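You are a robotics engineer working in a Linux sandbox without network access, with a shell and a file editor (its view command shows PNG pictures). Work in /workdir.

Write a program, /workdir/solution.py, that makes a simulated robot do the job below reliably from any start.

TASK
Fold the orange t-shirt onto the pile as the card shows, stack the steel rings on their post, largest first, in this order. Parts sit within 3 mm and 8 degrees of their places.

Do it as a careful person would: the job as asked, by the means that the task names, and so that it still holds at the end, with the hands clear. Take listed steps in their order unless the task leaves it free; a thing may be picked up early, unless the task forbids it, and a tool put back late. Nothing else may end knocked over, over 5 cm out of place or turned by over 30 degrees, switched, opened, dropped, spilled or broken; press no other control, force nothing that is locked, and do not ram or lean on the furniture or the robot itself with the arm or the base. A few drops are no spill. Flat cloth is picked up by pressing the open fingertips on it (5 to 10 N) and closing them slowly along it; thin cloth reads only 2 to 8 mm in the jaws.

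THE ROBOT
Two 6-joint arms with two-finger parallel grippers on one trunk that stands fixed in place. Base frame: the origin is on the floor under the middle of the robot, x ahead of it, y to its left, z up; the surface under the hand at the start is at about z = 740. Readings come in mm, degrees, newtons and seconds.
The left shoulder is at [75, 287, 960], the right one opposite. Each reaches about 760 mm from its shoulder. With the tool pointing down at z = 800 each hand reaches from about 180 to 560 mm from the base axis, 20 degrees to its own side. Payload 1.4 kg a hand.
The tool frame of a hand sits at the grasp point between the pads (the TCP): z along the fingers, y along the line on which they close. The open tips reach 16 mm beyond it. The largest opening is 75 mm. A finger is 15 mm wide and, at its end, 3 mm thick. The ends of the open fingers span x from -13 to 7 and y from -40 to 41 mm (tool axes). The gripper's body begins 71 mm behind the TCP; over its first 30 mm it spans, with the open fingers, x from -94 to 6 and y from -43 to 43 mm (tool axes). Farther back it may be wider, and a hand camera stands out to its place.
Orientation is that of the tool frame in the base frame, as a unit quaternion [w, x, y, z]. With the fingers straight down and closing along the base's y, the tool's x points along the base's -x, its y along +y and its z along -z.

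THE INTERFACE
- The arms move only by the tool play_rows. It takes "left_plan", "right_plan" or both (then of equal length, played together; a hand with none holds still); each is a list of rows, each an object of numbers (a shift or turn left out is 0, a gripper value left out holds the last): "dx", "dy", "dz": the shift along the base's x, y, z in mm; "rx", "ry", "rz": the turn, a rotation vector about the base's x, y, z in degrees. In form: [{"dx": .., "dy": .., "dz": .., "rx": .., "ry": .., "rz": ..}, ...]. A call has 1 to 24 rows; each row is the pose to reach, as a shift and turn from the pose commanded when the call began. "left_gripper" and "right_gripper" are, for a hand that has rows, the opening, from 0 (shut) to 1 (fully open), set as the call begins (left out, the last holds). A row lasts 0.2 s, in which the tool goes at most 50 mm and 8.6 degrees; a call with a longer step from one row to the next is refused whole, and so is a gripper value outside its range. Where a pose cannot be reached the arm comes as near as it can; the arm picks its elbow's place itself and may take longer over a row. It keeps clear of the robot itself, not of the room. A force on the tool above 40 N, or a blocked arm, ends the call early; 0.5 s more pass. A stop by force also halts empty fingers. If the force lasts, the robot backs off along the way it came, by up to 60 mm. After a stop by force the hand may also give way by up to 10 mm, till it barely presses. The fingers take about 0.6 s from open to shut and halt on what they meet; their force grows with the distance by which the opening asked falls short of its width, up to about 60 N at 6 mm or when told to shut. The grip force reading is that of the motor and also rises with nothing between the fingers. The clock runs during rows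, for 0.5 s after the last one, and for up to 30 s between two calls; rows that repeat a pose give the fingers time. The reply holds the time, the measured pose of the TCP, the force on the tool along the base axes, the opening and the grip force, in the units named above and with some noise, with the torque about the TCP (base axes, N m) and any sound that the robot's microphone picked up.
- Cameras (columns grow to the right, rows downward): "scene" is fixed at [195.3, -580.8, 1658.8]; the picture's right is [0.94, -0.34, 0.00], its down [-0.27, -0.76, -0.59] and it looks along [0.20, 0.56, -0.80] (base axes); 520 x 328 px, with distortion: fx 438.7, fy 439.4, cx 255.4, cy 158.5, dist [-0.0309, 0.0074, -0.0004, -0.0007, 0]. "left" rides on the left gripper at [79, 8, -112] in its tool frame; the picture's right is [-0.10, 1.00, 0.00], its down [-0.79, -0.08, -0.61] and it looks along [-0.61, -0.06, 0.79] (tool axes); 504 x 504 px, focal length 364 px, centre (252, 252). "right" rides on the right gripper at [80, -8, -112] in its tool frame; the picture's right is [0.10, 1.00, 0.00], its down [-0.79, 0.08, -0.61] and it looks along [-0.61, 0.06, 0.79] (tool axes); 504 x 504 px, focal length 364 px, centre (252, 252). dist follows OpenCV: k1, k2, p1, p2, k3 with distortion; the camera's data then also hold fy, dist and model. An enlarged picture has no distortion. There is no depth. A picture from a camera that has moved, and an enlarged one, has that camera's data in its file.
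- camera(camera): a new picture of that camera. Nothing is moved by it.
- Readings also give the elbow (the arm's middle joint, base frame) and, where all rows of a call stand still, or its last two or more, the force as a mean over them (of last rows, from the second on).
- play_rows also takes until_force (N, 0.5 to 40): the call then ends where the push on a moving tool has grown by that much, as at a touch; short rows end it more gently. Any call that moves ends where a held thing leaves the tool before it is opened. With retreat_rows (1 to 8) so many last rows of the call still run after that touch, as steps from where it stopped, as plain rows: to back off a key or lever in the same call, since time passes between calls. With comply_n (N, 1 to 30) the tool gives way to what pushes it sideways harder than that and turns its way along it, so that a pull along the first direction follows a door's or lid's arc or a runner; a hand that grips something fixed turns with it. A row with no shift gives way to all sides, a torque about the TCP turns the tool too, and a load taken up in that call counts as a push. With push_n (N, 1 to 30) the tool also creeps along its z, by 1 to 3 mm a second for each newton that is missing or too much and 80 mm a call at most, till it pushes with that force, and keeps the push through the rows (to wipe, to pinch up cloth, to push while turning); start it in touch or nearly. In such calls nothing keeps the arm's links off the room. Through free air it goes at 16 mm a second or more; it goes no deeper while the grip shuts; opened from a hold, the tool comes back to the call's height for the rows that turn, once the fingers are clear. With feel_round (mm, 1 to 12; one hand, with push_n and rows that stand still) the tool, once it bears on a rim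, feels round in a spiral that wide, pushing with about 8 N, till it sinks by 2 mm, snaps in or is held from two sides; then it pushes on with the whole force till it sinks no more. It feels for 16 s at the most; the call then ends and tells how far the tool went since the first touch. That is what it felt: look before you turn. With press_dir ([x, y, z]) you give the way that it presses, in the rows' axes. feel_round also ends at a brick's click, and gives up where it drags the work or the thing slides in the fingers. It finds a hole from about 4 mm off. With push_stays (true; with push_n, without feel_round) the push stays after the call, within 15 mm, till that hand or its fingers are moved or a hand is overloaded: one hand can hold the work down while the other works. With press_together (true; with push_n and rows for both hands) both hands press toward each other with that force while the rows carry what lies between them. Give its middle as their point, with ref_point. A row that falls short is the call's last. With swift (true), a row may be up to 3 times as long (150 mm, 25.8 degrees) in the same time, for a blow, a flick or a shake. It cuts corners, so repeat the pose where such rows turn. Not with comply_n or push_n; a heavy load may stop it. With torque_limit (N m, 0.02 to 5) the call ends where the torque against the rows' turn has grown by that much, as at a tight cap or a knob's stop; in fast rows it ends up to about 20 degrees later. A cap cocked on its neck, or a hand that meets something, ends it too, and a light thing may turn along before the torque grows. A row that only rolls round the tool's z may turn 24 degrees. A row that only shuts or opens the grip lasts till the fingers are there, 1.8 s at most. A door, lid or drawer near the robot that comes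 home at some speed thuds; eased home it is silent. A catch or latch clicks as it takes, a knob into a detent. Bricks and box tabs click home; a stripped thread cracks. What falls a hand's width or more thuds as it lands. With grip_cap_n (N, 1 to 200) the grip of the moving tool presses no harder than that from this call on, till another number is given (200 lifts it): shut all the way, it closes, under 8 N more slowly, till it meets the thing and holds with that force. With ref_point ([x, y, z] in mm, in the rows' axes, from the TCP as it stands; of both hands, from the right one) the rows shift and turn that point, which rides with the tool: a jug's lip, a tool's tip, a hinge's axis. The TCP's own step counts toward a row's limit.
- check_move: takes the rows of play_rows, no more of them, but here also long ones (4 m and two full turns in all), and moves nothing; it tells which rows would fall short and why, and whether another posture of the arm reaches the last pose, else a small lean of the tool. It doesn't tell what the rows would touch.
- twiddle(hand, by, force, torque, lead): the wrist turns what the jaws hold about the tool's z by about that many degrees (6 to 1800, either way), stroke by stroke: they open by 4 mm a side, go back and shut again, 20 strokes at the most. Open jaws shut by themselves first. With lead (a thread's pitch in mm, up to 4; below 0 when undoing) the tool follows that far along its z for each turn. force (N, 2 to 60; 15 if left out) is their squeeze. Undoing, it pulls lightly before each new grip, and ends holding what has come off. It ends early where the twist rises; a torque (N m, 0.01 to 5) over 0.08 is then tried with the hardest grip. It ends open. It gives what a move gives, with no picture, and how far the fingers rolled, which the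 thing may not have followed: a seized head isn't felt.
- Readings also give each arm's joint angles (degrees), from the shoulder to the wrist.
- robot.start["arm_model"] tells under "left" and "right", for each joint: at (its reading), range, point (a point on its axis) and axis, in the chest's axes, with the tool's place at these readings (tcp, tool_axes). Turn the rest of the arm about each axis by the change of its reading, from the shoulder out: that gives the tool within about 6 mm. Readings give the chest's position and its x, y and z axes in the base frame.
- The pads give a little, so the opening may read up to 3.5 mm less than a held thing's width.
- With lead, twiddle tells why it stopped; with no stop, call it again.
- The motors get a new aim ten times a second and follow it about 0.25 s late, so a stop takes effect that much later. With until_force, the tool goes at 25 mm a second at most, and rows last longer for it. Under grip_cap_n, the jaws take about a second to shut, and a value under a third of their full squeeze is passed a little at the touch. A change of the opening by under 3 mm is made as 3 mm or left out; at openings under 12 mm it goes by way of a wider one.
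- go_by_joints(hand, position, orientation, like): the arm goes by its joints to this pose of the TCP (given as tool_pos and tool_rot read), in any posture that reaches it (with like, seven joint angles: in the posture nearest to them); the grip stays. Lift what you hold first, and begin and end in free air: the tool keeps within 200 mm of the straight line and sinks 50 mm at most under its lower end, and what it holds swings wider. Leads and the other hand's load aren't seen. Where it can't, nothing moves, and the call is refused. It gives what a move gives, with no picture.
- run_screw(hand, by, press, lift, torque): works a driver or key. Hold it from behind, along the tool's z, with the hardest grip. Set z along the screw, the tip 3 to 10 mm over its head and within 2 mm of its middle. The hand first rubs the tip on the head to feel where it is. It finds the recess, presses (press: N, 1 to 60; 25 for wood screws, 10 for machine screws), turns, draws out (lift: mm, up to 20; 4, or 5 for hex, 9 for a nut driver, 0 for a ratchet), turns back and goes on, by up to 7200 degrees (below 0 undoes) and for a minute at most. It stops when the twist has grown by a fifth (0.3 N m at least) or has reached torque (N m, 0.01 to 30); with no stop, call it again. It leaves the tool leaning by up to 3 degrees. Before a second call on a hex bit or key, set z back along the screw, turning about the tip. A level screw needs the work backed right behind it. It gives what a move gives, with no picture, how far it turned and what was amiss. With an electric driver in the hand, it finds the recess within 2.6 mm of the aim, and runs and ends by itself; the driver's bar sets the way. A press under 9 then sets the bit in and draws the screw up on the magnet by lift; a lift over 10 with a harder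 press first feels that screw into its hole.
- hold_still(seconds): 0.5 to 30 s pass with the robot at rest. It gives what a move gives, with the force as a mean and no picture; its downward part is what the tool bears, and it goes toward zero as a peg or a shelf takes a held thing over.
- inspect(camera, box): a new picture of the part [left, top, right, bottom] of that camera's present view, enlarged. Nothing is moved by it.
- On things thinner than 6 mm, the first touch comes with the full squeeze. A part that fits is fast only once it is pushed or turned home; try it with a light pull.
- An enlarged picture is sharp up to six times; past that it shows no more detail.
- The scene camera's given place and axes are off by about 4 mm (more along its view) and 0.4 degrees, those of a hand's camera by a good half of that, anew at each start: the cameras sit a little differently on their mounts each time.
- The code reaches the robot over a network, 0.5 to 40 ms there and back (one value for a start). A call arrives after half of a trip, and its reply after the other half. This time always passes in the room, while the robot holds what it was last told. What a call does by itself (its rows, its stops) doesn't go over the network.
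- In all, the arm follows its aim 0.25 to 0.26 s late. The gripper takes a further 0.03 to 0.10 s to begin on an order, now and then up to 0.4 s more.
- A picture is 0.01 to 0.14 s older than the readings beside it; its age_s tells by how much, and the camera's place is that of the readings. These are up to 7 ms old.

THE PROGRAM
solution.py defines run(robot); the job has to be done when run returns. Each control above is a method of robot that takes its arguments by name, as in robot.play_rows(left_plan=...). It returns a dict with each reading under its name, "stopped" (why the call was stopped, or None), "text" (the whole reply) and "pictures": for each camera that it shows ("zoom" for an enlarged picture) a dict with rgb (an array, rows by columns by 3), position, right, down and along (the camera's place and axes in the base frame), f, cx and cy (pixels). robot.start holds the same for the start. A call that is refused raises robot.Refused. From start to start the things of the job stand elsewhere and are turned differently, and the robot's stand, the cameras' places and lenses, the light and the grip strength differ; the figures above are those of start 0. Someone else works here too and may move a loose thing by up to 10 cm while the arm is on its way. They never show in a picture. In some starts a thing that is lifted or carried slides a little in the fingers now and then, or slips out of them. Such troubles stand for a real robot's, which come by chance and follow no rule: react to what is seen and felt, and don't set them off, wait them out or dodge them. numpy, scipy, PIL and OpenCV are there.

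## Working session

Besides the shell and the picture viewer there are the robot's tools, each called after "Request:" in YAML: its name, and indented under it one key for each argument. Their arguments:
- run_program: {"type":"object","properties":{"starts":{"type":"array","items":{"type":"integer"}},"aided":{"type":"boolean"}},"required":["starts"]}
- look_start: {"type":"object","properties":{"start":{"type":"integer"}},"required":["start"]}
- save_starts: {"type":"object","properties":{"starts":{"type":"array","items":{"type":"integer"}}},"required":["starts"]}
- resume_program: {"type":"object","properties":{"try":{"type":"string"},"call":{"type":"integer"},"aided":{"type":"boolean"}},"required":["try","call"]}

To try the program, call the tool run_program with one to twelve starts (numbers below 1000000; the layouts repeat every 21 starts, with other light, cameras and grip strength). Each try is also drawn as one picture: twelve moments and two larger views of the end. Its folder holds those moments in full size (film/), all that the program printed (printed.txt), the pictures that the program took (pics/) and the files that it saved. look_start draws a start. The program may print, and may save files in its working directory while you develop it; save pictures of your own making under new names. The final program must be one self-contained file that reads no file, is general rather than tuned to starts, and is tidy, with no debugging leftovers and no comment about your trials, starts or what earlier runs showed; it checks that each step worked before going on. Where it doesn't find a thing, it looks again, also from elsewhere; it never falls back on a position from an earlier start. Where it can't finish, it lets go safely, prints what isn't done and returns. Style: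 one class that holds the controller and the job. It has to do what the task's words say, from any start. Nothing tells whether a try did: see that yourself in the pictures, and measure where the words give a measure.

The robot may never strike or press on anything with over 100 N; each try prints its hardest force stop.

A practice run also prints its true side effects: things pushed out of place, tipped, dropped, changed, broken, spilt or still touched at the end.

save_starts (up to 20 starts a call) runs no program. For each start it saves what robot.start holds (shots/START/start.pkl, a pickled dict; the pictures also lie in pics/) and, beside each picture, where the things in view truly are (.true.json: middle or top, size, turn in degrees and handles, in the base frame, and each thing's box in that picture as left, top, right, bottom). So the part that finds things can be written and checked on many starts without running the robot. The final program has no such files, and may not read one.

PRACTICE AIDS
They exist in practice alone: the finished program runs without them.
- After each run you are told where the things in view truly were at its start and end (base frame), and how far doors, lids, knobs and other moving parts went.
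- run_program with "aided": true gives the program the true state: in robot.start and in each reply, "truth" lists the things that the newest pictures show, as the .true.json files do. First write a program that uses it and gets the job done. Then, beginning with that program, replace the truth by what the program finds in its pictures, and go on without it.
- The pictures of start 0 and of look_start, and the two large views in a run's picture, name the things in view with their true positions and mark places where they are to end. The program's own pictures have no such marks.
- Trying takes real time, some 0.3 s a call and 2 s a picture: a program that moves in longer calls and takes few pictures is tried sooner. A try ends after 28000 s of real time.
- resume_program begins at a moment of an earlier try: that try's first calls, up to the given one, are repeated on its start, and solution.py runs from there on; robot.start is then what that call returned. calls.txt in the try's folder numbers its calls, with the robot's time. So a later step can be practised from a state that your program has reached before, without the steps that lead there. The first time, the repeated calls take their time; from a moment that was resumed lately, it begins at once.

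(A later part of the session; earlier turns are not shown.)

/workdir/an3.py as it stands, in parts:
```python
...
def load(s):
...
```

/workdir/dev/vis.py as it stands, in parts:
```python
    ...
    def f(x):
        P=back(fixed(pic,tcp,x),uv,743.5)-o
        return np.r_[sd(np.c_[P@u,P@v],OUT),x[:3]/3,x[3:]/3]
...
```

View /workdir/pics/m.png

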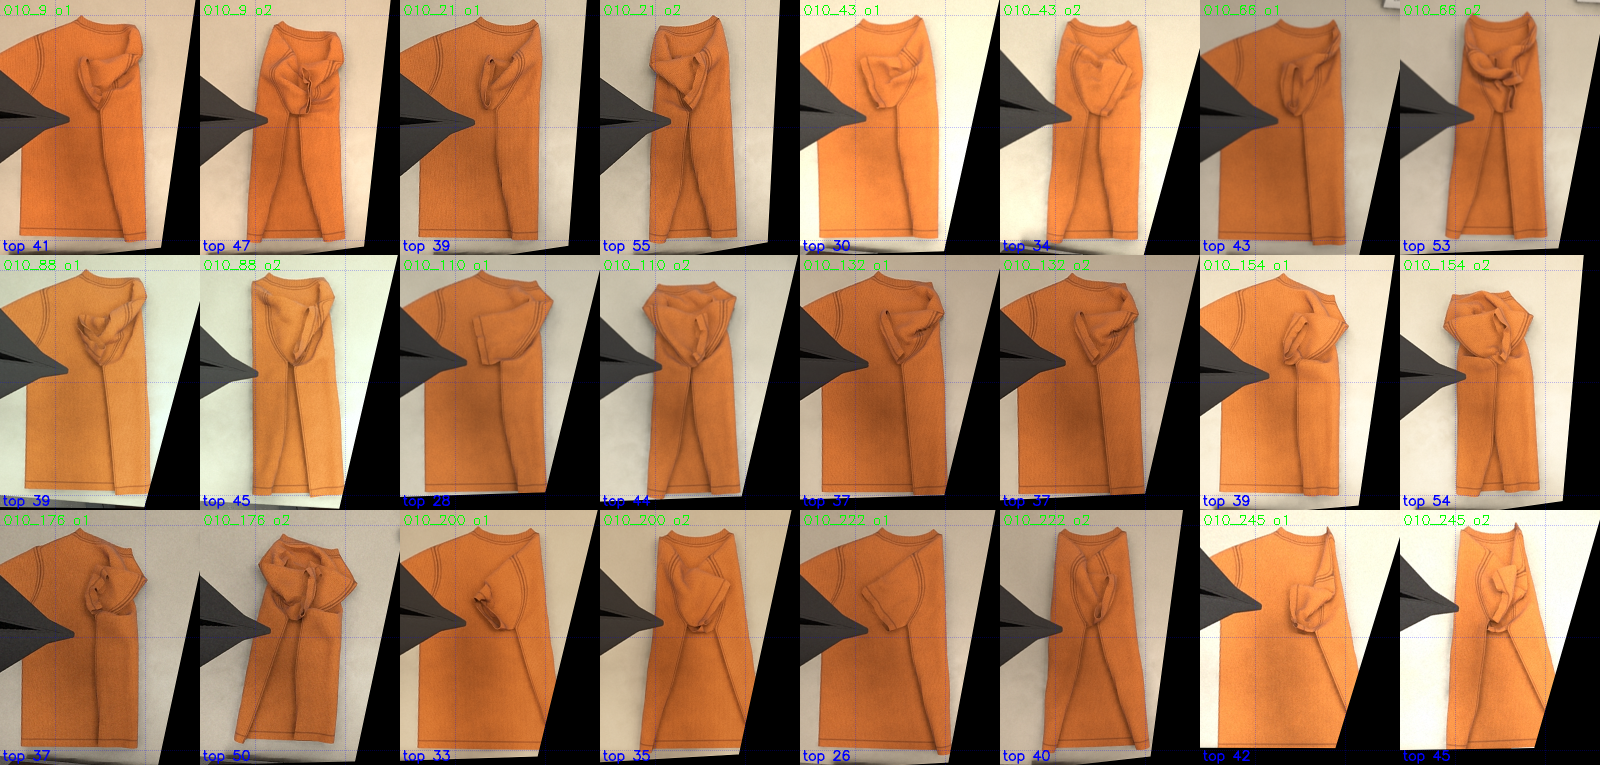

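```bash
cd /workdir; python3 - <<'E'
import cv2,numpy as np
ims=[cv2.imread(f'runs/010_start{s}/{n}.png') for s,n in ((43,'o1'),(43,'o2'),(88,'o2'),(222,'o1'))]
cv2.imwrite('pics/m.png',np.hstack(ims))
E
which gcc cc g++ clang tcc; python3 -c "import numba" ; python3 -c "import mujoco"; nproc; free -g; cat dev/e5.py; cat fake.py; ls runs/010_start43 runs/010_start43/film; cat runs/010_start43/calls.txt | cut -c1-150
```

```text
2
               total        used        free      shared  buff/cache   available
Mem:               3           0           3           0           0           3
Swap:              0           0           0
H='left'
class X(Dev):
    def W(s,u,v,z): o,U,V=s.fr; return o+u*U+v*V+A(0,0,z)
    def uv(s,p): o,U,V=s.fr; return A((p-o)@U,(p-o)@V)
    def overview(s,name):
        R=rv([0,-10,0])@attitude(90,0,-20); p=A(s.W(225,0,0)[0]-50,s.W(225,0,0)[1]+25,1045)
        s.travel(H,p,R,0,hold=1,point=A(0,0,0)); s.settle(H,2,2); pic=s.cam(H)
        if s.ov is None: s.ov=calib(pic,s.tcp(H),s.fr)
        im=rect(fixed(pic,s.tcp(H),s.ov),s.fr,z=748); raw=im.copy()
        for v in (-90,90): im[::4,200-v]=(0,0,255)
        for u in (0,225,450): im[480-u,::4]=(0,0,255)
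        save(name+'.png',im)
        t=s.truth('orange t-shirt')
        print(name,[(*s.uv(c).astype(int).tolist(),int(c[2]-740)) for c in np.array(t['own_corners']+[t['neck']])],'top',t['top_z']-740,{k:v for k,v in t.items() if k not in('name','centre','corners','top_z','own_corners','neck')})
        f=cv2.GaussianBlur(raw.astype(np.float32),(0,0),1); m=((f[...,0]-f[...,2])/(f[...,0]+10)>.42)&(f[...,0]>60)
        m=cv2.morphologyEx(m.astype(np.uint8),cv2.MORPH_OPEN,np.ones((7,7)))
        y,x=np.nonzero(m); return np.c_[480-y,200-x].astype(float)
    def peek(s,name,c='right'):
        pic=s.cam(c); save(name+'.png',pic['rgb'])
    def pinch(s,tip,R,w,keep=A(0,0,0),depth=9,point=TIP):
        s.travel(H,tip+70*UP,R,w,point=point,give=LEVEL)
        s.move(H,[(tip+12*UP,R)],pace=20,hold=1,point=point,give=LEVEL); s.log('hover')
        s.move(H,[(tip-depth*UP,R)],pace=7,hold=1,point=point,give=LEVEL); s.log('press')
        s.follow(H,[(tip-depth*UP+keep*w/2*k/3,R) for k in (1,2,3,3)],0,point=point,give=LEVEL); s.log('shut')
    def flap(s,sg,u,g,az0=0,az1=None,w=40,hk=.5,du=0,e=91,over=0,t1=35,mode='v',end=None,tag=''):
        U,V=s.fr[1:]; yaw=heading(U); az1=-az0 if az1 is None else az1
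        def att(f):
            az=az0+(az1-az0)*f
            return rv(U*sg*t1*f)@attitude(yaw+sg*(az+(90 if mode=='u' else 0)))
        n=sg*V*np.cos(np.radians(az0))-U*np.sin(np.radians(az0))
        if mode=='v': s.pinch(s.W(u,sg*g,741)+n*w/2,att(0),w,-n)
        else: s.pinch(s.W(u,sg*g,741),att(0),w)
        u1,g1=(u+du,2*e-g+3-over) if end is None else end
        r=(g-g1)/2; pa=[]; N=max(10,int(r/8))
        for k in range(1,N+1):
            a=np.pi*k/N; f=(1-np.cos(a))/2
            pa.append((s.W(u+(u1-u)*f,sg*(g+(g1-g)*f),742+13*f+hk*r*np.sin(a)),att(k/N)))
        if over:
            for k in range(1,9):
                a=np.pi*k/8; pa.append((s.W(u1,sg*(g1+over*(1-np.cos(a))/2),755+(over*1.0)*np.sin(a)),att(1)))
        s.follow(H,pa); s.log('laid'); s.peek('p'+tag)
        s.grip(H,25); p=s.pose(H,s.goal[H])[0]
        s.move(H,[(p-sg*V*25+A(0,0,6),None),(p-sg*V*40+A(0,0,60),None)],pace=15)
    def hem(s,P,mode='u',w=40,hk=.45,pull=0):
        U,V=s.fr[1:]; yaw=heading(U)
        lo=P[P[:,0]<P[:,0].min()+60]; vc=(np.percentile(lo[:,1],1)+np.percentile(lo[:,1],99))/2
        u0=np.percentile(P[np.abs(P[:,1]-vc)<20,0],.2)
        hi=P[(P[:,0]>330)&(P[:,0]<400)]; vt=(np.percentile(hi[:,1],1)+np.percentile(hi[:,1],99))/2
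        neck=s.uv(np.array(s.truth('orange t-shirt')['neck'])); print('hem',u0,vc,vt,neck)
        if mode=='u':
            g=w+4; R0=attitude(yaw-90); s.pinch(s.W(u0+g-w/2,vc,743),R0,w,U)
        else:
            g=16; R0=attitude(yaw); s.pinch(s.W(u0+g+20,vc,743),R0,w); g+=20
        ua=u0+g; ub=neck[0]+4-g; r=(ub-ua)/2; N=20
        att=lambda f: rv(V*35*f)@R0
        if pull:
            s.move(H,[(s.W(ua+10,vc,800),att(.1)),(s.W(ua+20,vc,740+pull),att(.4))],pace=22); s.peek('ph0')
            neck=s.uv(np.array(s.truth('orange t-shirt')['neck'])); ub=neck[0]+4-g; vt=neck[1]; ua+=20; print('neck',neck)
            pa=[(s.W(ua+(ub-ua)*np.sin(a),vc+(vt-vc)*np.sin(a),762+(pull-22)*np.cos(a)**1.3),att(.4+.6*np.sin(a))) for a in np.linspace(0,1.57,15)[1:]]
        else:
            pa=[(s.W(ua+(ub-ua)*(1-np.cos(a))/2,vc+(vt-vc)*(1-np.cos(a))/2,744+18*(1-np.cos(a))/2+hk*r*np.sin(a)),att(a/np.pi)) for a in np.linspace(0,np.pi,N+1)[1:]]
            s.follow(H,pa[:12]); s.peek('ph0'); pa=pa[12:]
        s.follow(H,pa); s.log('laid'); s.peek('ph1')
        s.grip(H,25); p=s.pose(H,s.goal[H])[0]
        s.move(H,[(p+U*25+A(0,0,6),None),(p+U*30+A(0,0,60),None)],pace=15)
    def box(s,P):
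        (cu,cv),(a,b),th=cv2.minAreaRect(P.astype(np.float32)); th=(th+45)%90-45
        c,n=np.cos(np.radians(th)),np.sin(np.radians(th)); Q=P@np.array([[c,-n],[n,c]])
        lo,hi=np.percentile(Q,1,0)-2,np.percentile(Q,99,0)+2; m=(lo+hi)/2@np.array([[c,n],[-n,c]])
        print('box',m,hi-lo,round(th,1)); return s.W(*m,0),heading(s.fr[1])+th,hi-lo
    def slide(s,P,d):
        c,yaw,size=s.box(P); R=attitude(yaw)
        s.travel(H,c+A(0,0,830),R,75); s.move(H,[(c+A(0,0,745),R)],pace=15,hold=1); s.log('onpacket')
        s.move(H,[(c+A(0,0,745)+d,R)],pace=15); s.log('slid'); s.move(H,[(c+A(0,0,830)+d,R)],pace=25)
    def flip(s,P,tilt=20,w=50,out=6,depth=7,t1=-50):
        c,yaw,size=s.box(P); V=rv([0,0,yaw])@A(0,1,0)
        edge=c-V*(size[1]/2+out)+A(0,0,741); R=attitude(yaw,tilt); pt=TIP+A(0,-w/2,0)
        s.travel(H,edge+70*UP,R,w,point=pt,give=LEVEL)
        s.move(H,[(edge+15*UP,R)],pace=20,hold=1,point=pt,give=LEVEL); s.log('hover')
        s.move(H,[(edge-depth*UP,R)],pace=7,hold=1,point=pt,give=LEVEL); s.log('press'); s.peek('pf0')
        p,R=s.pose(H,s.goal[H]); y=R[:,1]
        s.follow(H,[(edge-depth*UP+V*w*.6*k/3,R) for k in (0,1,2,3,3)][:0]+[(p+(edge-depth*UP+V*w*.75-p)*k/3,R) for k in (1,2,3,3,3)],0,give=LEVEL); s.log('shut'); s.peek('pf1')
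        pitch=np.degrees(np.arcsin((rv([0,0,-yaw])@R)[2,0]*-1)); print('pitch',pitch)
        p=s.pose(H,s.goal[H])[0]
        s.move(H,[(p+A(0,0,60)+V*10,attitude(yaw,tilt*.6,pitch)),(p+A(0,0,150)+V*50,attitude(yaw,0,pitch)),(p+A(0,0,250)+V*80,attitude(yaw,-20,pitch))],pace=22); s.log('up'); s.peek('pf2')
        s.travel('right',A(300,-540,980),attitude(0,0,0))
        pc,pyaw=s.pile; PV=rv([0,0,pyaw])@A(0,1,0); L=size[1]-w*.75+out
        far=pc-PV*size[1]/2
        s.move(H,[(far+PV*25+A(0,0,L+35),attitude(pyaw,-40,pitch))],pace=30,hold=1); s.log('over'); s.peek('pf3')
        pa=[(far+PV*(25+(L-25)*(1-np.cos(a))**.8)+A(0,0,14+(L-20)*np.cos(a)),attitude(pyaw,-40+(t1+40)*a/1.57,pitch)) for a in np.linspace(0,1.57,13)]
        s.follow(H,pa); s.log('laid'); s.peek('pf4')
        s.grip(H,30); p=s.pose(H,s.goal[H])[0]
        s.move(H,[(p+PV*50+A(0,0,5),None),(p+PV*90+A(0,0,70),None),(A(350,200,1000),attitude(0))],pace=20)
        s.travel('right',pc+A(-20,-10,210),attitude(0,0,-25),hold=2); pic=s.cam('right')
        U=rv([0,0,pyaw])@A(1,0,0); im=rect(pic,(pc*[1,1,0],U,PV),z=790,ur=(-200,200)); save('o4.png',im)
        t=s.truth('orange t-shirt'); print('end',t)
def cuff(f,d=44):
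    p=A(249,205)+f*A(94,52)-d*A(-.484,.875); return dict(u=p[0],g=p[1],az0=29)
SIDE=[
 [cuff(.5)],[dict(cuff(.5),du=25)],[dict(cuff(.5),over=50)],[dict(cuff(.3),du=12)],
 [dict(u=50,g=122,end=(58,58),az1=-30,hk=.9),cuff(.5)],
 [dict(u=262,g=185,w=30,hk=.55)],
 [dict(u=270,g=195,mode='u',w=26,e=100,du=15,hk=.6)],
 [dict(cuff(.3),du=30)],[dict(cuff(.5),du=45)],
 [dict(u=100,g=122,end=(100,62),hk=.9),dict(cuff(.5),du=10)],
 [dict(cuff(.3),over=50)],[dict(cuff(.7),du=25,hk=.4)],
]
HEM=[dict(),dict(mode='v',w=60),dict(pull=230),dict(hk=.7)]
FLIP=[dict(tilt=20,w=50),dict(tilt=0,w=60,out=-8),dict(tilt=35,w=40,out=4)]
def run(robot):
    quiet(); b=X(robot); b.fr=frame(b.truth('orange t-shirt')); b.ov=None; k=startno()//21%12
    print(SIDE[k],HEM[k%4],FLIP[k%3])
    b.travel('right',A(330,-150,880),attitude(70,0,20),0)
    b.cam('right'); b.cam('scene')
    t=[t for t in robot.start['truth'] if t['name'].startswith('folded')]; t=max(t,key=lambda t:t['centre'][2]); b.pile=(A(*t['centre'][:2],782),t['yaw']+90); print(t)
    b.overview('o0')
    for sg in (-1,1):
        for i,m in enumerate(SIDE[k]): b.flap(sg,**m,tag=f'{"rl"[sg>0]}{i}')
    P=b.overview('o1'); b.check('sides')
    b.hem(P,**HEM[k%4]); P=b.overview('o2'); b.check('hem')
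    if k%4!=2: b.slide(P,A(-110,0,0)); P=b.overview('o3')
    b.flip(P,**FLIP[k%3])
# kinematic stand-in, to catch coding errors before a real try
import pickle,json,glob,sys,os,importlib.util,numpy as np
n=int(sys.argv[1]); spec=importlib.util.spec_from_file_location('sol','/workdir/solution.py'); S=importlib.util.module_from_spec(spec); spec.loader.exec_module(S)
st=pickle.load(open(f'/workdir/shots/{n%21}/start.pkl','rb'))
th={}
for f in glob.glob(f'/workdir/shots/{n%21}/**/*.true.json',recursive=True):
    for t in json.load(open(f))['things']: th[(t['name'],t['centre'][2])]=t
st['truth']=list(th.values())
class R:
    start=st
    class Refused(Exception): pass
    def __init__(s): s.j=S.Job(s); s.st=dict(st); s.p={h:s.j.chain(h,s.j.joints(h))[:2] for h in S.HANDS}; s.q={h:s.j.joints(h) for h in S.HANDS}
    def play_rows(s,**a):
        for h in S.HANDS:
            if h+'_plan' in a:
                p0,R0=s.p[h]; assert 1<=len(a[h+'_plan'])<=24
                for r in a[h+'_plan']:
                    p=p0+[r['dx'],r['dy'],r['dz']]; Rr=S.turn([r['rx'],r['ry'],r['rz']])@R0
                    assert np.linalg.norm(p-s.p[h][0])<50 and np.linalg.norm(S.turn_of(Rr@s.p[h][1].T))<8.6
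                    s.p[h]=(p,Rr); s.q[h]=s.j.solve(h,p,Rr,s.q[h],np.zeros(3),(5,5,5))
                s.st[h+'_joint angles']=np.insert(s.q[h],2,0).tolist(); s.st[h+'_tool_pos']=p.tolist(); s.st['clock']=round(s.st['clock']+.5+.2*len(a[h+'_plan']),1)
        return dict(s.st,stopped=None)
    def camera(s,camera): return dict(s.st,stopped=None)
d=f'/tmp/f_start{n}'; os.makedirs(d,exist_ok=True); os.chdir(d)
if hasattr(S,'FAKE'): S.FAKE()
if len(sys.argv)>2: exec(open(sys.argv[2]).read())
S.run(R())
runs/010_start43:
calls.txt
film
film.png
log.txt
o0.png
o1.png
o2.png
pics
printed.txt
solution.py

runs/010_start43/film:
00_0s.png
01_6s.png
02_12s.png
03_12s.png
04_17s.png
05_23s.png
06_28s.png
07_34s.png
08_41s.png
09_41s.png
10_49s.png
11_50s.png
1 1.5 s play_rows
2 6.3 s play_rows
3 7.0 s play_rows
4 7.0 s camera
5 12.1 s play_rows
6 13.5 s play_rows
7 14.2 s play_rows
8 14.2 s camera
9 16.0 s play_rows
10 17.4 s play_rows
11 21.4 s play_rows
12 22.3 s play_rows
13 23.3 s play_rows
14 24.4 s play_rows
15 27.4 s play_rows
16 28.4 s play_rows
17 29.1 s play_rows
18 29.1 s camera
19 31.7 s play_rows
20 33.0 s play_rows
21 33.8 s play_rows
22 33.8 s camera
23 35.6 s play_rows
24 37.0 s play_rows
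25 40.8 s play_rows
26 41.7 s play_rows
27 42.7 s play_rows
28 43.8 s play_rows
29 49.2 s play_rows
30 49.9 s play_rows
31 50.0 s camerawhich: no gcc in (/usr/local/sbin:/usr/local/bin:/usr/sbin:/usr/bin:/sbin:/bin)
which: no cc in (/usr/local/sbin:/usr/local/bin:/usr/sbin:/usr/bin:/sbin:/bin)
which: no g++ in (/usr/local/sbin:/usr/local/bin:/usr/sbin:/usr/bin:/sbin:/bin)
which: no clang in (/usr/local/sbin:/usr/local/bin:/usr/sbin:/usr/bin:/sbin:/bin)
which: no tcc in (/usr/local/sbin:/usr/local/bin:/usr/sbin:/usr/bin:/sbin:/bin)
Traceback (most recent call last):
  File "<string>", line 1, in <module>
    import numba
ModuleNotFoundError: No module named 'numba'
```

View /workdir/pics/m.png

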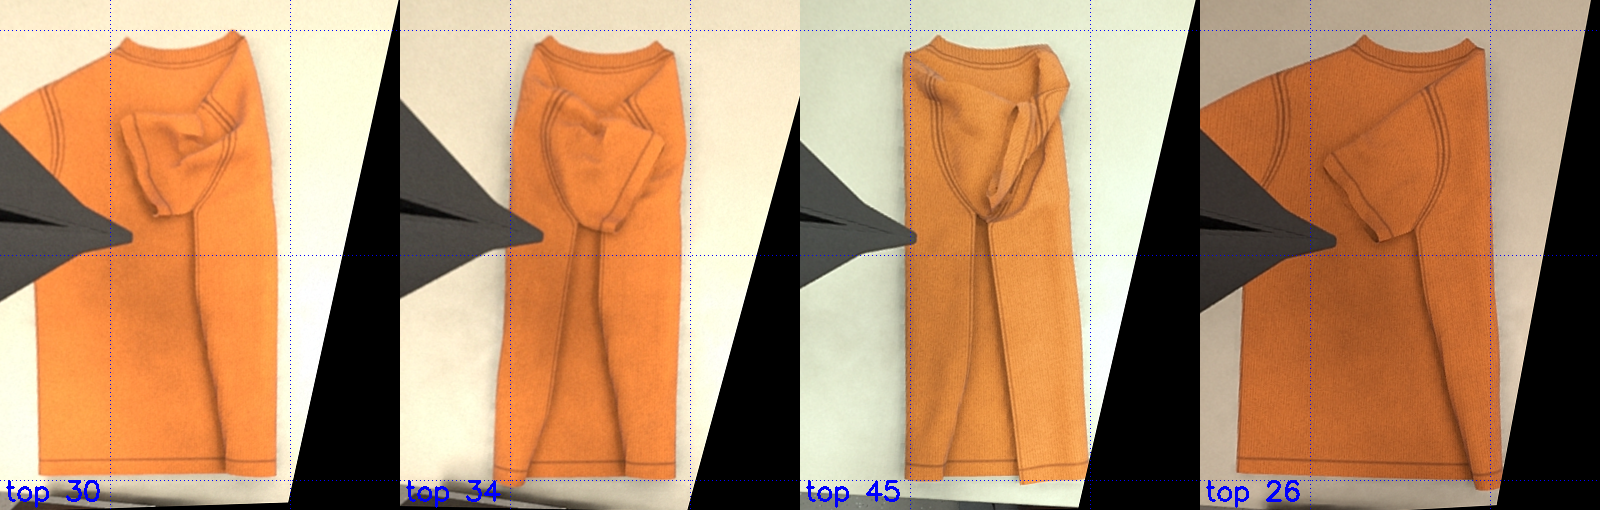

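```bash
cd /workdir; cat > widths.py <<'E'
import cv2,numpy as np,glob,sys,re
for d in sorted(glob.glob(f'runs/{sys.argv[1]}_*'),key=lambda d:int(re.search(r'start(\d+)',d).group(1))):
  for n in sys.argv[2].split(','):
    im=cv2.imread(f'{d}/{n}.png')
    if im is None: continue
    im=cv2.medianBlur(im,5); f=im[...,::-1].astype(float); m=((f[...,0]-f[...,2])/(f[...,0]+10)>.42)&(f[...,0]>60)&(f[...,1]>25)
    out=[]
    for u in (25,120,200,300,360,405):
        x=np.nonzero(m[480-u-2:480-u+3].mean(0)>.5)[0]
        out.append(f'{200-x.min():4d}{200-x.max():5d} ({x.max()-x.min():3d})' if len(x) else '-')
    print(d[5:].ljust(13),n,' |'.join(out))
E
python3 widths.py 010 o0,o1,o2
```

```text
010_start9    o0  165 -133 (298) | 165 -147 (312) | 135 -158 (293) | 143 -173 (316) | 200 -182 (382) | 145 -147 (292)
010_start9    o1  161  -91 (252) | 159  -89 (248) | 139  -86 (225) | 152  -82 (234) | 200  -77 (277) | 141  -81 (222)
010_start9    o2  106  -89 (195) | 101  -82 (183) |  95  -80 (175) |  86  -79 (165) |  75  -88 (163) |  61  -78 (139)
010_start21   o0  165 -137 (302) | 165 -145 (310) | 115 -152 (267) | 151 -160 (311) | 200 -165 (365) | 145 -148 (293)
010_start21   o1  163  -75 (238) | 161  -76 (237) | 113  -77 (190) | 155  -80 (235) | 200  -84 (284) | 141  -81 (222)
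010_start21   o2  102  -73 (175) |  99  -69 (168) |  98  -65 (163) |  91  -60 (151) | 101  -57 (158) |  91  -50 (141)
010_start43   o0  165 -104 (269) | 165 -125 (290) | 160 -143 (303) | 140 -165 (305) | 200 -178 (378) | 146 -147 (293)
010_start43   o1  161  -75 (236) | 163  -76 (239) | 166  -77 (243) | 143  -71 (214) | 200  -65 (265) | 133  -56 (189)
010_start43   o2  106  -75 (181) | 100  -77 (177) |  95  -80 (175) |  89  -81 (170) |  86  -83 (169) |  76  -77 (153)
010_start66   o0  165 -121 (286) | 165 -143 (308) | 153 -161 (314) | 120 -185 (305) | 183 -199 (382) | 145 -146 (291)
010_start66   o1  163  -90 (253) | 161  -88 (249) | 130  -88 (218) | 128  -81 (209) | 193  -81 (274) | 124  -81 (205)
010_start66   o2  108  -93 (201) | 101  -86 (187) |  90  -85 (175) |  82  -80 (162) |  75  -76 (151) |  71  -71 (142)
010_start88   o0  166 -100 (266) | 166 -126 (292) | 165 -149 (314) | 125 -177 (302) | 181 -193 (374) | 148 -147 (295)
010_start88   o1  150 -101 (251) | 148  -99 (247) | 147  -94 (241) | 129  -89 (218) | 187  -83 (270) | 133  -91 (224)
010_start88   o2   94  -87 (181) |  94  -82 (176) |  94  -75 (169) |  96  -66 (162) |  96  -59 (155) |  97  -65 (162)
010_start110  o0  165 -101 (266) | 165 -125 (290) | 165 -144 (309) | 119 -169 (288) | 182 -183 (365) | 146 -147 (293)
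010_start110  o1  150  -94 (244) | 151  -87 (238) | 151  -85 (236) | 120  -82 (202) | 183  -93 (276) | 139  -89 (228)
010_start110  o2  105  -79 (184) |  99  -71 (170) |  94  -68 (162) |  90  -60 (150) | 107  -62 (169) |  94  -56 (150)
010_start132  o0  165  -96 (261) | 165 -119 (284) | 165 -138 (303) | 119 -162 (281) | 182 -177 (359) | 145 -146 (291)
010_start132  o1  156  -94 (250) | 156  -91 (247) | 157  -89 (246) | 120  -81 (201) | 181  -87 (268) | 136  -72 (208)
010_start132  o2  163  -88 (251) | 164  -82 (246) | 165  -80 (245) | 124  -70 (194) | 188  -76 (264) | 136  -59 (195)
010_start154  o0  165 -124 (289) | 165 -138 (303) | 142 -149 (291) | 151 -163 (314) | 200 -171 (371) | 146 -148 (294)
010_start154  o1  161  -77 (238) | 159  -77 (236) | 141  -79 (220) | 153  -70 (223) | 200  -83 (283) | 135  -41 (176)
010_start154  o2   88  -78 (166) |  85  -72 (157) |  87  -67 (154) |  81  -53 (134) | 108  -64 (172) |  53  -19 ( 72)
010_start176  o0  165 -124 (289) | 165 -145 (310) | 134 -163 (297) | 141 -186 (327) | 200 -199 (399) | 146 -145 (291)
010_start176  o1  158  -75 (233) | 157  -76 (233) | 127  -76 (203) | 145  -66 (211) | 200  -81 (281) | 134  -44 (178)
010_start176  o2  131  -68 (199) | 114  -75 (189) |  99  -80 (179) |  75  -86 (161) |  79  -98 (177) |  59  -43 (102)
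010_start200  o0  165  -86 (251) | 165 -109 (274) | 165 -128 (293) | 132 -151 (283) | 191 -166 (357) | 145 -146 (291)
010_start200  o1  165  -84 (249) | 163 -107 (270) | 162 -104 (266) | 130  -91 (221) | 187  -86 (273) | 141  -81 (222)
010_start200  o2  119  -84 (203) | 109 -105 (214) |  99 -103 (202) |  89  -88 (177) |  87  -80 (167) |  84  -72 (156)
010_start222  o0  165 -110 (275) | 165 -126 (291) | 146 -139 (285) | 149 -155 (304) | 200 -165 (365) | 145 -148 (293)
010_start222  o1  163 -101 (264) | 160  -99 (259) | 150  -93 (243) | 146  -90 (236) | 200  -88 (288) | 130  -85 (215)
010_start222  o2  114  -97 (211) | 109  -88 (197) | 104  -77 (181) |  97  -66 (163) |  92  -60 (152) |  87  -56 (143)
010_start245  o0  165  -76 (241) | 165 -106 (271) | 165 -131 (296) |  97 -162 (259) | 162 -181 (343) | 148 -149 (297)
010_start245  o1  164  -76 (240) | 162 -105 (267) | 160 -107 (267) |  89  -89 (178) | 160  -77 (237) | 140  -70 (210)
010_start245  o2  107  -74 (181) | 102 -101 (203) |  99  -97 (196) |  91  -73 (164) |  86  -59 (145) |  82  -48 (130)
```

```bash
cd /workdir; cat tab.py; python3 tab.py; python3 - <<'E'
import pickle,numpy as np
st=pickle.load(open('shots/0/start.pkl','rb')); print(st['arm_model']['left']['range'],st['arm_model']['right']['range'])
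E
```

```text
import json,pickle,numpy as np
for s in range(20):
    T={}
    for c in ('scene','left','right'):
        for t in json.load(open(f'shots/{s}/pics/000_{c}.true.json'))['things']: T[t['name']]=t
    st=pickle.load(open(f'shots/{s}/start.pkl','rb'))
    sh=T.get('orange t-shirt'); 
    print(s,'cam',st['pictures']['scene']['position'],round(st['pictures']['scene']['f']),'L',st['left_tool_pos'],'R',st['right_tool_pos'],st['chest position'], st['arm_model']['left']['point'][0], st['arm_model']['right']['point'][0])
    print('   shirt',sh['centre'],np.array(sh['own_corners'])[:,:2].astype(int).tolist(),sh['neck'],sh['top_z'])
    p=T.get('folded orange t-shirt'); print('   pile',p and (p['centre'],p['size'],p['yaw'],p['foot_top_z']))
    print('   ',[(n.split()[0],T[n]['centre'][:2],T[n]['size'][0]) for n in T if 'ring' in n])
    print('   ',[(n,T[n]['centre']) for n in T if 'ring' not in n and 'carton' not in n and 'shirt' not in n])
0 cam [ 195.3 -580.8 1658.8] 439 L [256.6, 87.2, 1026.3] R [252.7, -478.3, 1002.9] [0.1, -0.1, 960.1] [60.0, 300.0, -40.9] [60.0, -300.0, -40.9]
   shirt [415.0, 296.0, 742.0] [[185, 127], [182, 460], [527, 550], [533, 45]] [618.0, 298.0, 742.0] 748.0
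   pile ([288.0, -175.0, 771.0], [189.0, 229.0, 21.0], -87.0, [761.0, 782.0])
    [('large', [538.0, -168.0], 58.0), ('medium', [569.0, -41.0], 49.0), ('small', [487.0, -257.0], 40.0), ('tiny', [605.0, -239.0], 31.0)]
    [('probe box', [230.0, -360.0, 755.0]), ('gauge block box', [320.0, -360.0, 754.0]), ('load cell box', [410.0, -360.0, 760.0])]
1 cam [ 184.  -581.  1632.8] 344 L [314.4, 103.4, 984.4] R [256.9, -464.5, 980.9] [0.1, 0.1, 960.0] [60.0, 300.0, -40.9] [60.0, -300.0, -40.9]
   shirt [411.0, 298.0, 742.0] [[196, 110], [165, 442], [502, 559], [549, 57]] [613.0, 316.0, 742.0] 748.0
   pile ([302.0, -90.0, 750.0], [189.0, 229.0, 21.0], -94.0, [738.0, 762.0])
    [('large', [480.0, -180.0], 58.0), ('medium', [606.0, -109.0], 49.0), ('small', [597.0, -243.0], 40.0), ('tiny', [479.0, 4.0], 31.0)]
    [('probe box', [230.0, -360.0, 755.0]), ('gauge block box', [320.0, -360.0, 754.0]), ('load cell box', [410.0, -360.0, 760.0])]
2 cam [  43.5 -470.7 1673.5] 370 L [301.4, 148.8, 986.3] R [265.0, -461.7, 981.5] [0.2, -0.0, 960.2] [60.0, 300.0, -40.9] [60.0, -300.0, -40.9]
   shirt [416.0, 297.0, 742.0] [[206, 103], [166, 434], [499, 561], [561, 60]] [617.0, 322.0, 742.0] 748.0
   pile None
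    [('large', [490.0, -164.0], 58.0), ('medium', [565.0, -47.0], 49.0), ('small', [403.0, 33.0], 40.0), ('tiny', [533.0, -235.0], 31.0)]
    [('probe box', [230.0, -360.0, 755.0]), ('gauge block box', [320.0, -360.0, 754.0]), ('load cell box', [410.0, -360.0, 760.0]), ('address label', [560.0, -380.0, 815.0])]
3 cam [-326.2 1120.2 1783.1] 439 L [259.1, 83.1, 985.0] R [252.1, -477.2, 981.6] [-0.0, -0.1, 959.8] [60.0, 300.0, -40.9] [60.0, -300.0, -40.9]
   shirt [422.0, 296.0, 742.0] [[202, 114], [180, 446], [519, 555], [553, 51]] [624.0, 309.0, 742.0] 750.0
   pile ([310.0, -138.0, 750.0], [189.0, 229.0, 21.0], -93.0, [738.0, 762.0])
    [('large', [537.0, -164.0], 58.0), ('medium', [558.0, -43.0], 49.0), ('small', [642.0, -273.0], 40.0), ('tiny', [483.0, -242.0], 31.0)]
    [('probe box', [230.0, -360.0, 755.0]), ('gauge block box', [320.0, -360.0, 754.0]), ('load cell box', [410.0, -360.0, 760.0])]
4 cam [ 302.4 -784.1 1529.5] 392 L [273.3, 27.2, 985.5] R [222.5, -505.8, 981.6] [-0.2, 0.1, 959.7] [60.0, 300.0, -40.9] [60.0, -300.0, -40.9]
   shirt [446.0, 179.0, 742.0] [[228, -4], [203, 328], [542, 440], [580, -64]] [648.0, 195.0, 742.0] 748.0
   pile ([352.0, -230.0, 750.0], [189.0, 229.0, 21.0], -90.0, [738.0, 762.0])
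    [('large', [530.0, -280.0], 58.0), ('medium', [640.0, -117.0], 49.0), ('small', [604.0, -238.0], 40.0), ('tiny', [541.0, -379.0], 31.0)]
    [('probe box', [280.0, -460.0, 755.0]), ('gauge block box', [370.0, -460.0, 754.0]), ('load cell box', [460.0, -460.0, 760.0])]
5 cam [ 219.4  572.9 1509. ] 359 L [261.9, 78.9, 984.7] R [251.2, -476.9, 981.3] [-0.1, 0.1, 959.9] [60.0, 300.0, -40.9] [60.0, -300.0, -40.9]
   shirt [458.0, 316.0, 742.0] [[232, 142], [221, 475], [564, 572], [581, 68]] [661.0, 323.0, 742.0] 749.0
   pile ([295.0, -94.0, 750.0], [189.0, 229.0, 21.0], -91.0, [738.0, 762.0])
    [('large', [480.0, -180.0], 58.0), ('medium', [602.0, -74.0], 49.0), ('small', [553.0, -212.0], 40.0), ('tiny', [671.0, -268.0], 31.0)]
    [('probe box', [230.0, -360.0, 755.0]), ('gauge block box', [320.0, -360.0, 754.0]), ('load cell box', [410.0, -360.0, 760.0])]
6 cam [  49.2  643.3 1898.1] 439 L [259.7, 77.2, 985.9] R [250.7, -478.6, 981.2] [-0.1, -0.0, 959.9] [60.0, 300.0, -40.9] [60.0, -300.0, -40.9]
   shirt [448.0, 327.0, 742.0] [[225, 150], [209, 483], [551, 585], [575, 81]] [651.0, 337.0, 742.0] 748.0
   pile ([302.0, -116.0, 750.0], [189.0, 229.0, 21.0], -91.0, [738.0, 762.0])
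    [('large', [485.0, -200.0], 58.0), ('medium', [566.0, -89.0], 49.0), ('small', [605.0, -170.0], 40.0), ('tiny', [558.0, -278.0], 31.0)]
    [('probe box', [230.0, -360.0, 755.0]), ('gauge block box', [320.0, -360.0, 754.0]), ('load cell box', [410.0, -360.0, 760.0])]
7 cam [-562.5 -929.  1789.6] 439 L [306.5, 126.7, 984.5] R [259.4, -78.2, 1006.8] [-0.0, -0.2, 960.0] [60.0, 300.0, -40.9] [60.0, -300.0, -40.9]
   shirt [421.0, 271.0, 742.0] [[202, 88], [178, 420], [518, 530], [553, 27]] [623.0, 285.0, 742.0] 748.0
   pile ([298.0, -101.0, 750.0], [189.0, 229.0, 21.0], -90.0, [738.0, 762.0])
    [('large', [614.0, -129.0], 58.0), ('medium', [569.0, -46.0], 49.0), ('small', [477.0, 11.0], 40.0), ('tiny', [400.0, -273.0], 31.0)]
    [('probe box', [230.0, -360.0, 755.0]), ('gauge block box', [320.0, -360.0, 754.0]), ('load cell box', [410.0, -360.0, 760.0])]
8 cam [  97.   -41.4 2133.8] 439 L [311.4, 112.8, 984.4] R [259.1, -469.8, 981.9] [-0.0, -0.1, 960.1] [60.0, 300.0, -40.9] [60.0, -300.0, -40.9]
   shirt [410.0, 299.0, 742.0] [[194, 113], [165, 444], [502, 560], [546, 57]] [612.0, 316.0, 742.0] 748.0
   pile ([307.0, -148.0, 750.0], [189.0, 229.0, 21.0], -93.0, [738.0, 762.0])
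    [('large', [578.0, -137.0], 58.0), ('medium', [623.0, 83.0], 49.0), ('small', [494.0, -263.0], 40.0), ('tiny', [567.0, -254.0], 31.0)]
    [('probe box', [230.0, -360.0, 755.0]), ('gauge block box', [320.0, -360.0, 754.0]), ('load cell box', [410.0, -360.0, 760.0])]
9 cam [ 181.7 -649.4 1632.9] 439 L [259.1, 74.5, 1009.6] R [233.1, -499.9, 981.3] [-0.0, 0.1, 960.1] [60.0, 300.0, -40.9] [60.0, -300.0, -40.9]
   shirt [412.0, 244.0, 742.0] [[181, 78], [180, 411], [527, 497], [527, -8]] [615.0, 244.0, 742.0] 748.0
   pile ([301.0, -169.0, 750.0], [189.0, 229.0, 21.0], -88.0, [738.0, 762.0])
    [('large', [488.0, -303.0], 58.0), ('medium', [598.0, -114.0], 49.0), ('small', [600.0, -321.0], 40.0), ('tiny', [522.0, -193.0], 31.0)]
    [('probe box', [230.0, -410.0, 755.0]), ('gauge block box', [320.0, -410.0, 754.0]), ('load cell box', [410.0, -410.0, 760.0])]
10 cam [ 233.  -673.1 1583.3] 439 L [291.4, 161.1, 1014.6] R [268.6, -458.9, 981.0] [0.1, -0.1, 959.9] [60.0, 300.0, -40.9] [60.0, -300.0, -40.9]
   shirt [420.0, 280.0, 742.0] [[200, 98], [178, 431], [518, 539], [551, 35]] [622.0, 293.0, 742.0] 748.0
   pile None
    [('large', [503.0, -189.0], 58.0), ('medium', [591.0, -197.0], 49.0), ('small', [607.0, -20.0], 40.0), ('tiny', [414.0, 36.0], 31.0)]
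    [('probe box', [230.0, -360.0, 755.0]), ('gauge block box', [320.0, -360.0, 754.0]), ('load cell box', [410.0, -360.0, 760.0]), ('address label', [560.0, -380.0, 815.0])]
11 cam [  124.1 -1017.3  1593.4] 439 L [269.6, 42.7, 985.4] R [311.8, -288.4, 983.4] [0.1, 0.0, 960.0] [60.0, 300.0, -40.9] [60.0, -300.0, -40.9]
   shirt [424.0, 227.0, 742.0] [[204, 46], [182, 378], [522, 487], [555, -17]] [626.0, 241.0, 742.0] 748.0
   pile ([303.0, -235.0, 750.0], [189.0, 229.0, 21.0], -91.0, [738.0, 762.0])
    [('large', [491.0, -247.0], 58.0), ('medium', [591.0, -194.0], 49.0), ('small', [594.0, -306.0], 40.0), ('tiny', [520.0, -316.0], 31.0)]
    [('gauge block box', [320.0, -460.0, 754.0]), ('probe box', [230.0, -460.0, 755.0]), ('load cell box', [410.0, -460.0, 760.0]), ('address label', [560.0, -480.0, 815.0]), ('label feeder', [586.0, -480.0, 777.0])]
12 cam [  80.2 -179.4 2112.3] 439 L [308.1, 121.9, 984.8] R [260.2, -466.0, 980.5] [0.0, -0.1, 960.1] [60.0, 300.0, -40.9] [60.0, -300.0, -40.9]
   shirt [418.0, 311.0, 742.0] [[199, 128], [175, 460], [514, 571], [551, 67]] [620.0, 326.0, 742.0] 748.0
   pile ([294.0, -123.0, 750.0], [189.0, 229.0, 21.0], -92.0, [738.0, 762.0])
    [('large', [514.0, -241.0], 58.0), ('medium', [600.0, -14.0], 49.0), ('small', [494.0, -150.0], 40.0), ('tiny', [592.0, -126.0], 31.0)]
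    [('probe box', [230.0, -360.0, 755.0]), ('gauge block box', [320.0, -360.0, 754.0]), ('load cell box', [410.0, -360.0, 760.0])]
13 cam [   48.8 -1340.4  1788.5] 439 L [270.2, 44.1, 985.5] R [332.2, -213.2, 983.8] [0.0, -0.2, 960.0] [60.0, 300.0, -40.9] [60.0, -300.0, -40.9]
   shirt [422.0, 263.0, 742.0] [[208, 74], [175, 406], [512, 525], [561, 23]] [624.0, 282.0, 742.0] 748.0
   pile ([305.0, -167.0, 750.0], [189.0, 229.0, 21.0], -92.0, [738.0, 762.0])
    [('large', [539.0, -214.0], 58.0), ('medium', [605.0, -102.0], 49.0), ('small', [545.0, -324.0], 40.0), ('tiny', [471.0, -325.0], 31.0)]
    [('gauge block box', [320.0, -410.0, 754.0]), ('load cell box', [410.0, -410.0, 760.0]), ('probe box', [230.0, -410.0, 755.0]), ('address label', [560.0, -430.0, 815.0]), ('label feeder', [586.0, -430.0, 777.0]), ('folding card', [738.0, -195.0, 834.0])]
14 cam [ 169.8 -613.9 1655.7] 313 L [263.6, 84.1, 984.5] R [234.4, -494.6, 1011.7] [-0.3, 0.1, 960.0] [60.0, 300.0, -40.9] [60.0, -300.0, -40.9]
   shirt [409.0, 221.0, 742.0] [[189, 40], [167, 373], [507, 481], [540, -23]] [611.0, 234.0, 742.0] 748.0
   pile ([300.0, -198.0, 750.0], [189.0, 229.0, 21.0], -92.0, [738.0, 762.0])
    [('large', [552.0, -105.0], 58.0), ('medium', [530.0, -307.0], 49.0), ('small', [604.0, -299.0], 40.0), ('tiny', [606.0, -206.0], 31.0)]
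    [('probe box', [230.0, -410.0, 755.0]), ('gauge block box', [320.0, -410.0, 754.0]), ('load cell box', [410.0, -410.0, 760.0])]
15 cam [ 168.7  638.2 1359.2] 359 L [263.1, 63.6, 985.7] R [322.4, -228.6, 983.7] [-0.1, 0.1, 960.0] [60.0, 300.0, -40.9] [60.0, -300.0, -40.9]
   shirt [412.0, 257.0, 742.0] [[185, 85], [176, 417], [520, 512], [534, 8]] [615.0, 262.0, 742.0] 748.0
   pile ([301.0, -193.0, 750.0], [189.0, 229.0, 21.0], -90.0, [738.0, 762.0])
    [('large', [493.0, -220.0], 58.0), ('medium', [603.0, -135.0], 49.0), ('small', [517.0, -305.0], 40.0), ('tiny', [571.0, -230.0], 31.0)]
    [('gauge block box', [320.0, -410.0, 754.0]), ('load cell box', [410.0, -410.0, 760.0]), ('probe box', [230.0, -410.0, 755.0]), ('address label', [560.0, -430.0, 815.0]), ('label feeder', [586.0, -430.0, 777.0]), ('folding card', [731.0, -174.0, 834.0])]
16 cam [ 177.8 -564.3 1658.7] 439 L [261.0, 83.6, 984.5] R [239.8, -489.8, 1013.3] [0.3, -0.1, 960.1] [60.0, 300.0, -40.9] [60.0, -300.0, -40.9]
   shirt [435.0, 259.0, 742.0] [[214, 78], [193, 410], [534, 518], [566, 14]] [637.0, 271.0, 742.0] 748.0
   pile ([307.0, -200.0, 750.0], [189.0, 229.0, 21.0], -92.0, [738.0, 762.0])
    [('large', [538.0, -285.0], 58.0), ('medium', [595.0, -79.0], 49.0), ('small', [619.0, -290.0], 40.0), ('tiny', [569.0, -181.0], 31.0)]
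    [('probe box', [230.0, -410.0, 755.0]), ('gauge block box', [320.0, -410.0, 754.0]), ('load cell box', [410.0, -410.0, 760.0])]
17 cam [  57.   754.2 1721.1] 439 L [264.4, 57.3, 985.4] R [240.1, -488.0, 981.1] [0.1, 0.1, 960.0] [60.0, 300.0, -40.9] [60.0, -300.0, -40.9]
   shirt [422.0, 245.0, 742.0] [[202, 63], [180, 396], [520, 504], [553, 0]] [624.0, 258.0, 742.0] 748.0
   pile ([305.0, -156.0, 750.0], [189.0, 229.0, 21.0], -97.0, [738.0, 762.0])
    [('large', [518.0, -225.0], 58.0), ('medium', [516.0, -325.0], 49.0), ('small', [510.0, -52.0], 40.0), ('tiny', [576.0, -147.0], 31.0)]
    [('probe box', [230.0, -410.0, 755.0]), ('gauge block box', [320.0, -410.0, 754.0]), ('load cell box', [410.0, -410.0, 760.0])]
18 cam [ -62.1 -900.7 1580.5] 439 L [306.9, 130.6, 985.0] R [304.5, -147.1, 988.5] [0.0, -0.1, 959.9] [60.0, 300.0, -40.9] [60.0, -300.0, -40.9]
   shirt [429.0, 319.0, 742.0] [[205, 143], [190, 476], [533, 577], [555, 72]] [632.0, 328.0, 742.0] 748.0
   pile ([305.0, -120.0, 750.0], [189.0, 229.0, 21.0], -99.0, [738.0, 762.0])
    [('large', [500.0, -172.0], 58.0), ('medium', [581.0, -50.0], 49.0), ('small', [587.0, -274.0], 40.0), ('tiny', [490.0, 4.0], 31.0)]
    [('gauge block box', [320.0, -360.0, 754.0]), ('probe box', [230.0, -360.0, 755.0]), ('load cell box', [410.0, -360.0, 760.0]), ('address label', [560.0, -380.0, 815.0]), ('label feeder', [586.0, -380.0, 777.0])]
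19 cam [ 162.5  490.6 1471.9] 364 L [271.1, 35.5, 985.7] R [222.8, -496.2, 1014.1] [-0.1, 0.1, 960.1] [60.0, 300.0, -40.9] [60.0, -300.0, -40.9]
   shirt [415.0, 208.0, 742.0] [[191, 32], [177, 365], [519, 465], [540, -39]] [618.0, 217.0, 742.0] 748.0
   pile ([317.0, -246.0, 750.0], [189.0, 229.0, 21.0], -86.0, [738.0, 762.0])
    [('large', [540.0, -295.0], 58.0), ('medium', [658.0, -5.0], 49.0), ('small', [620.0, -196.0], 40.0), ('tiny', [490.0, -411.0], 31.0)]
    [('probe box', [230.0, -460.0, 755.0]), ('gauge block box', [320.0, -460.0, 754.0]), ('load cell box', [410.0, -460.0, 760.0]), ('address label', [560.0, -480.0, 815.0])]
[[-148.0, 173.0], [-88.0, 118.0], [0.0, 0.0], [2.0, 175.0], [-88.0, 88.0], [2.0, 178.0], [-118.0, 118.0]] [[-148.0, 173.0], [-88.0, 118.0], [0.0, 0.0], [2.0, 175.0], [-88.0, 88.0], [2.0, 178.0], [-118.0, 118.0]]
```

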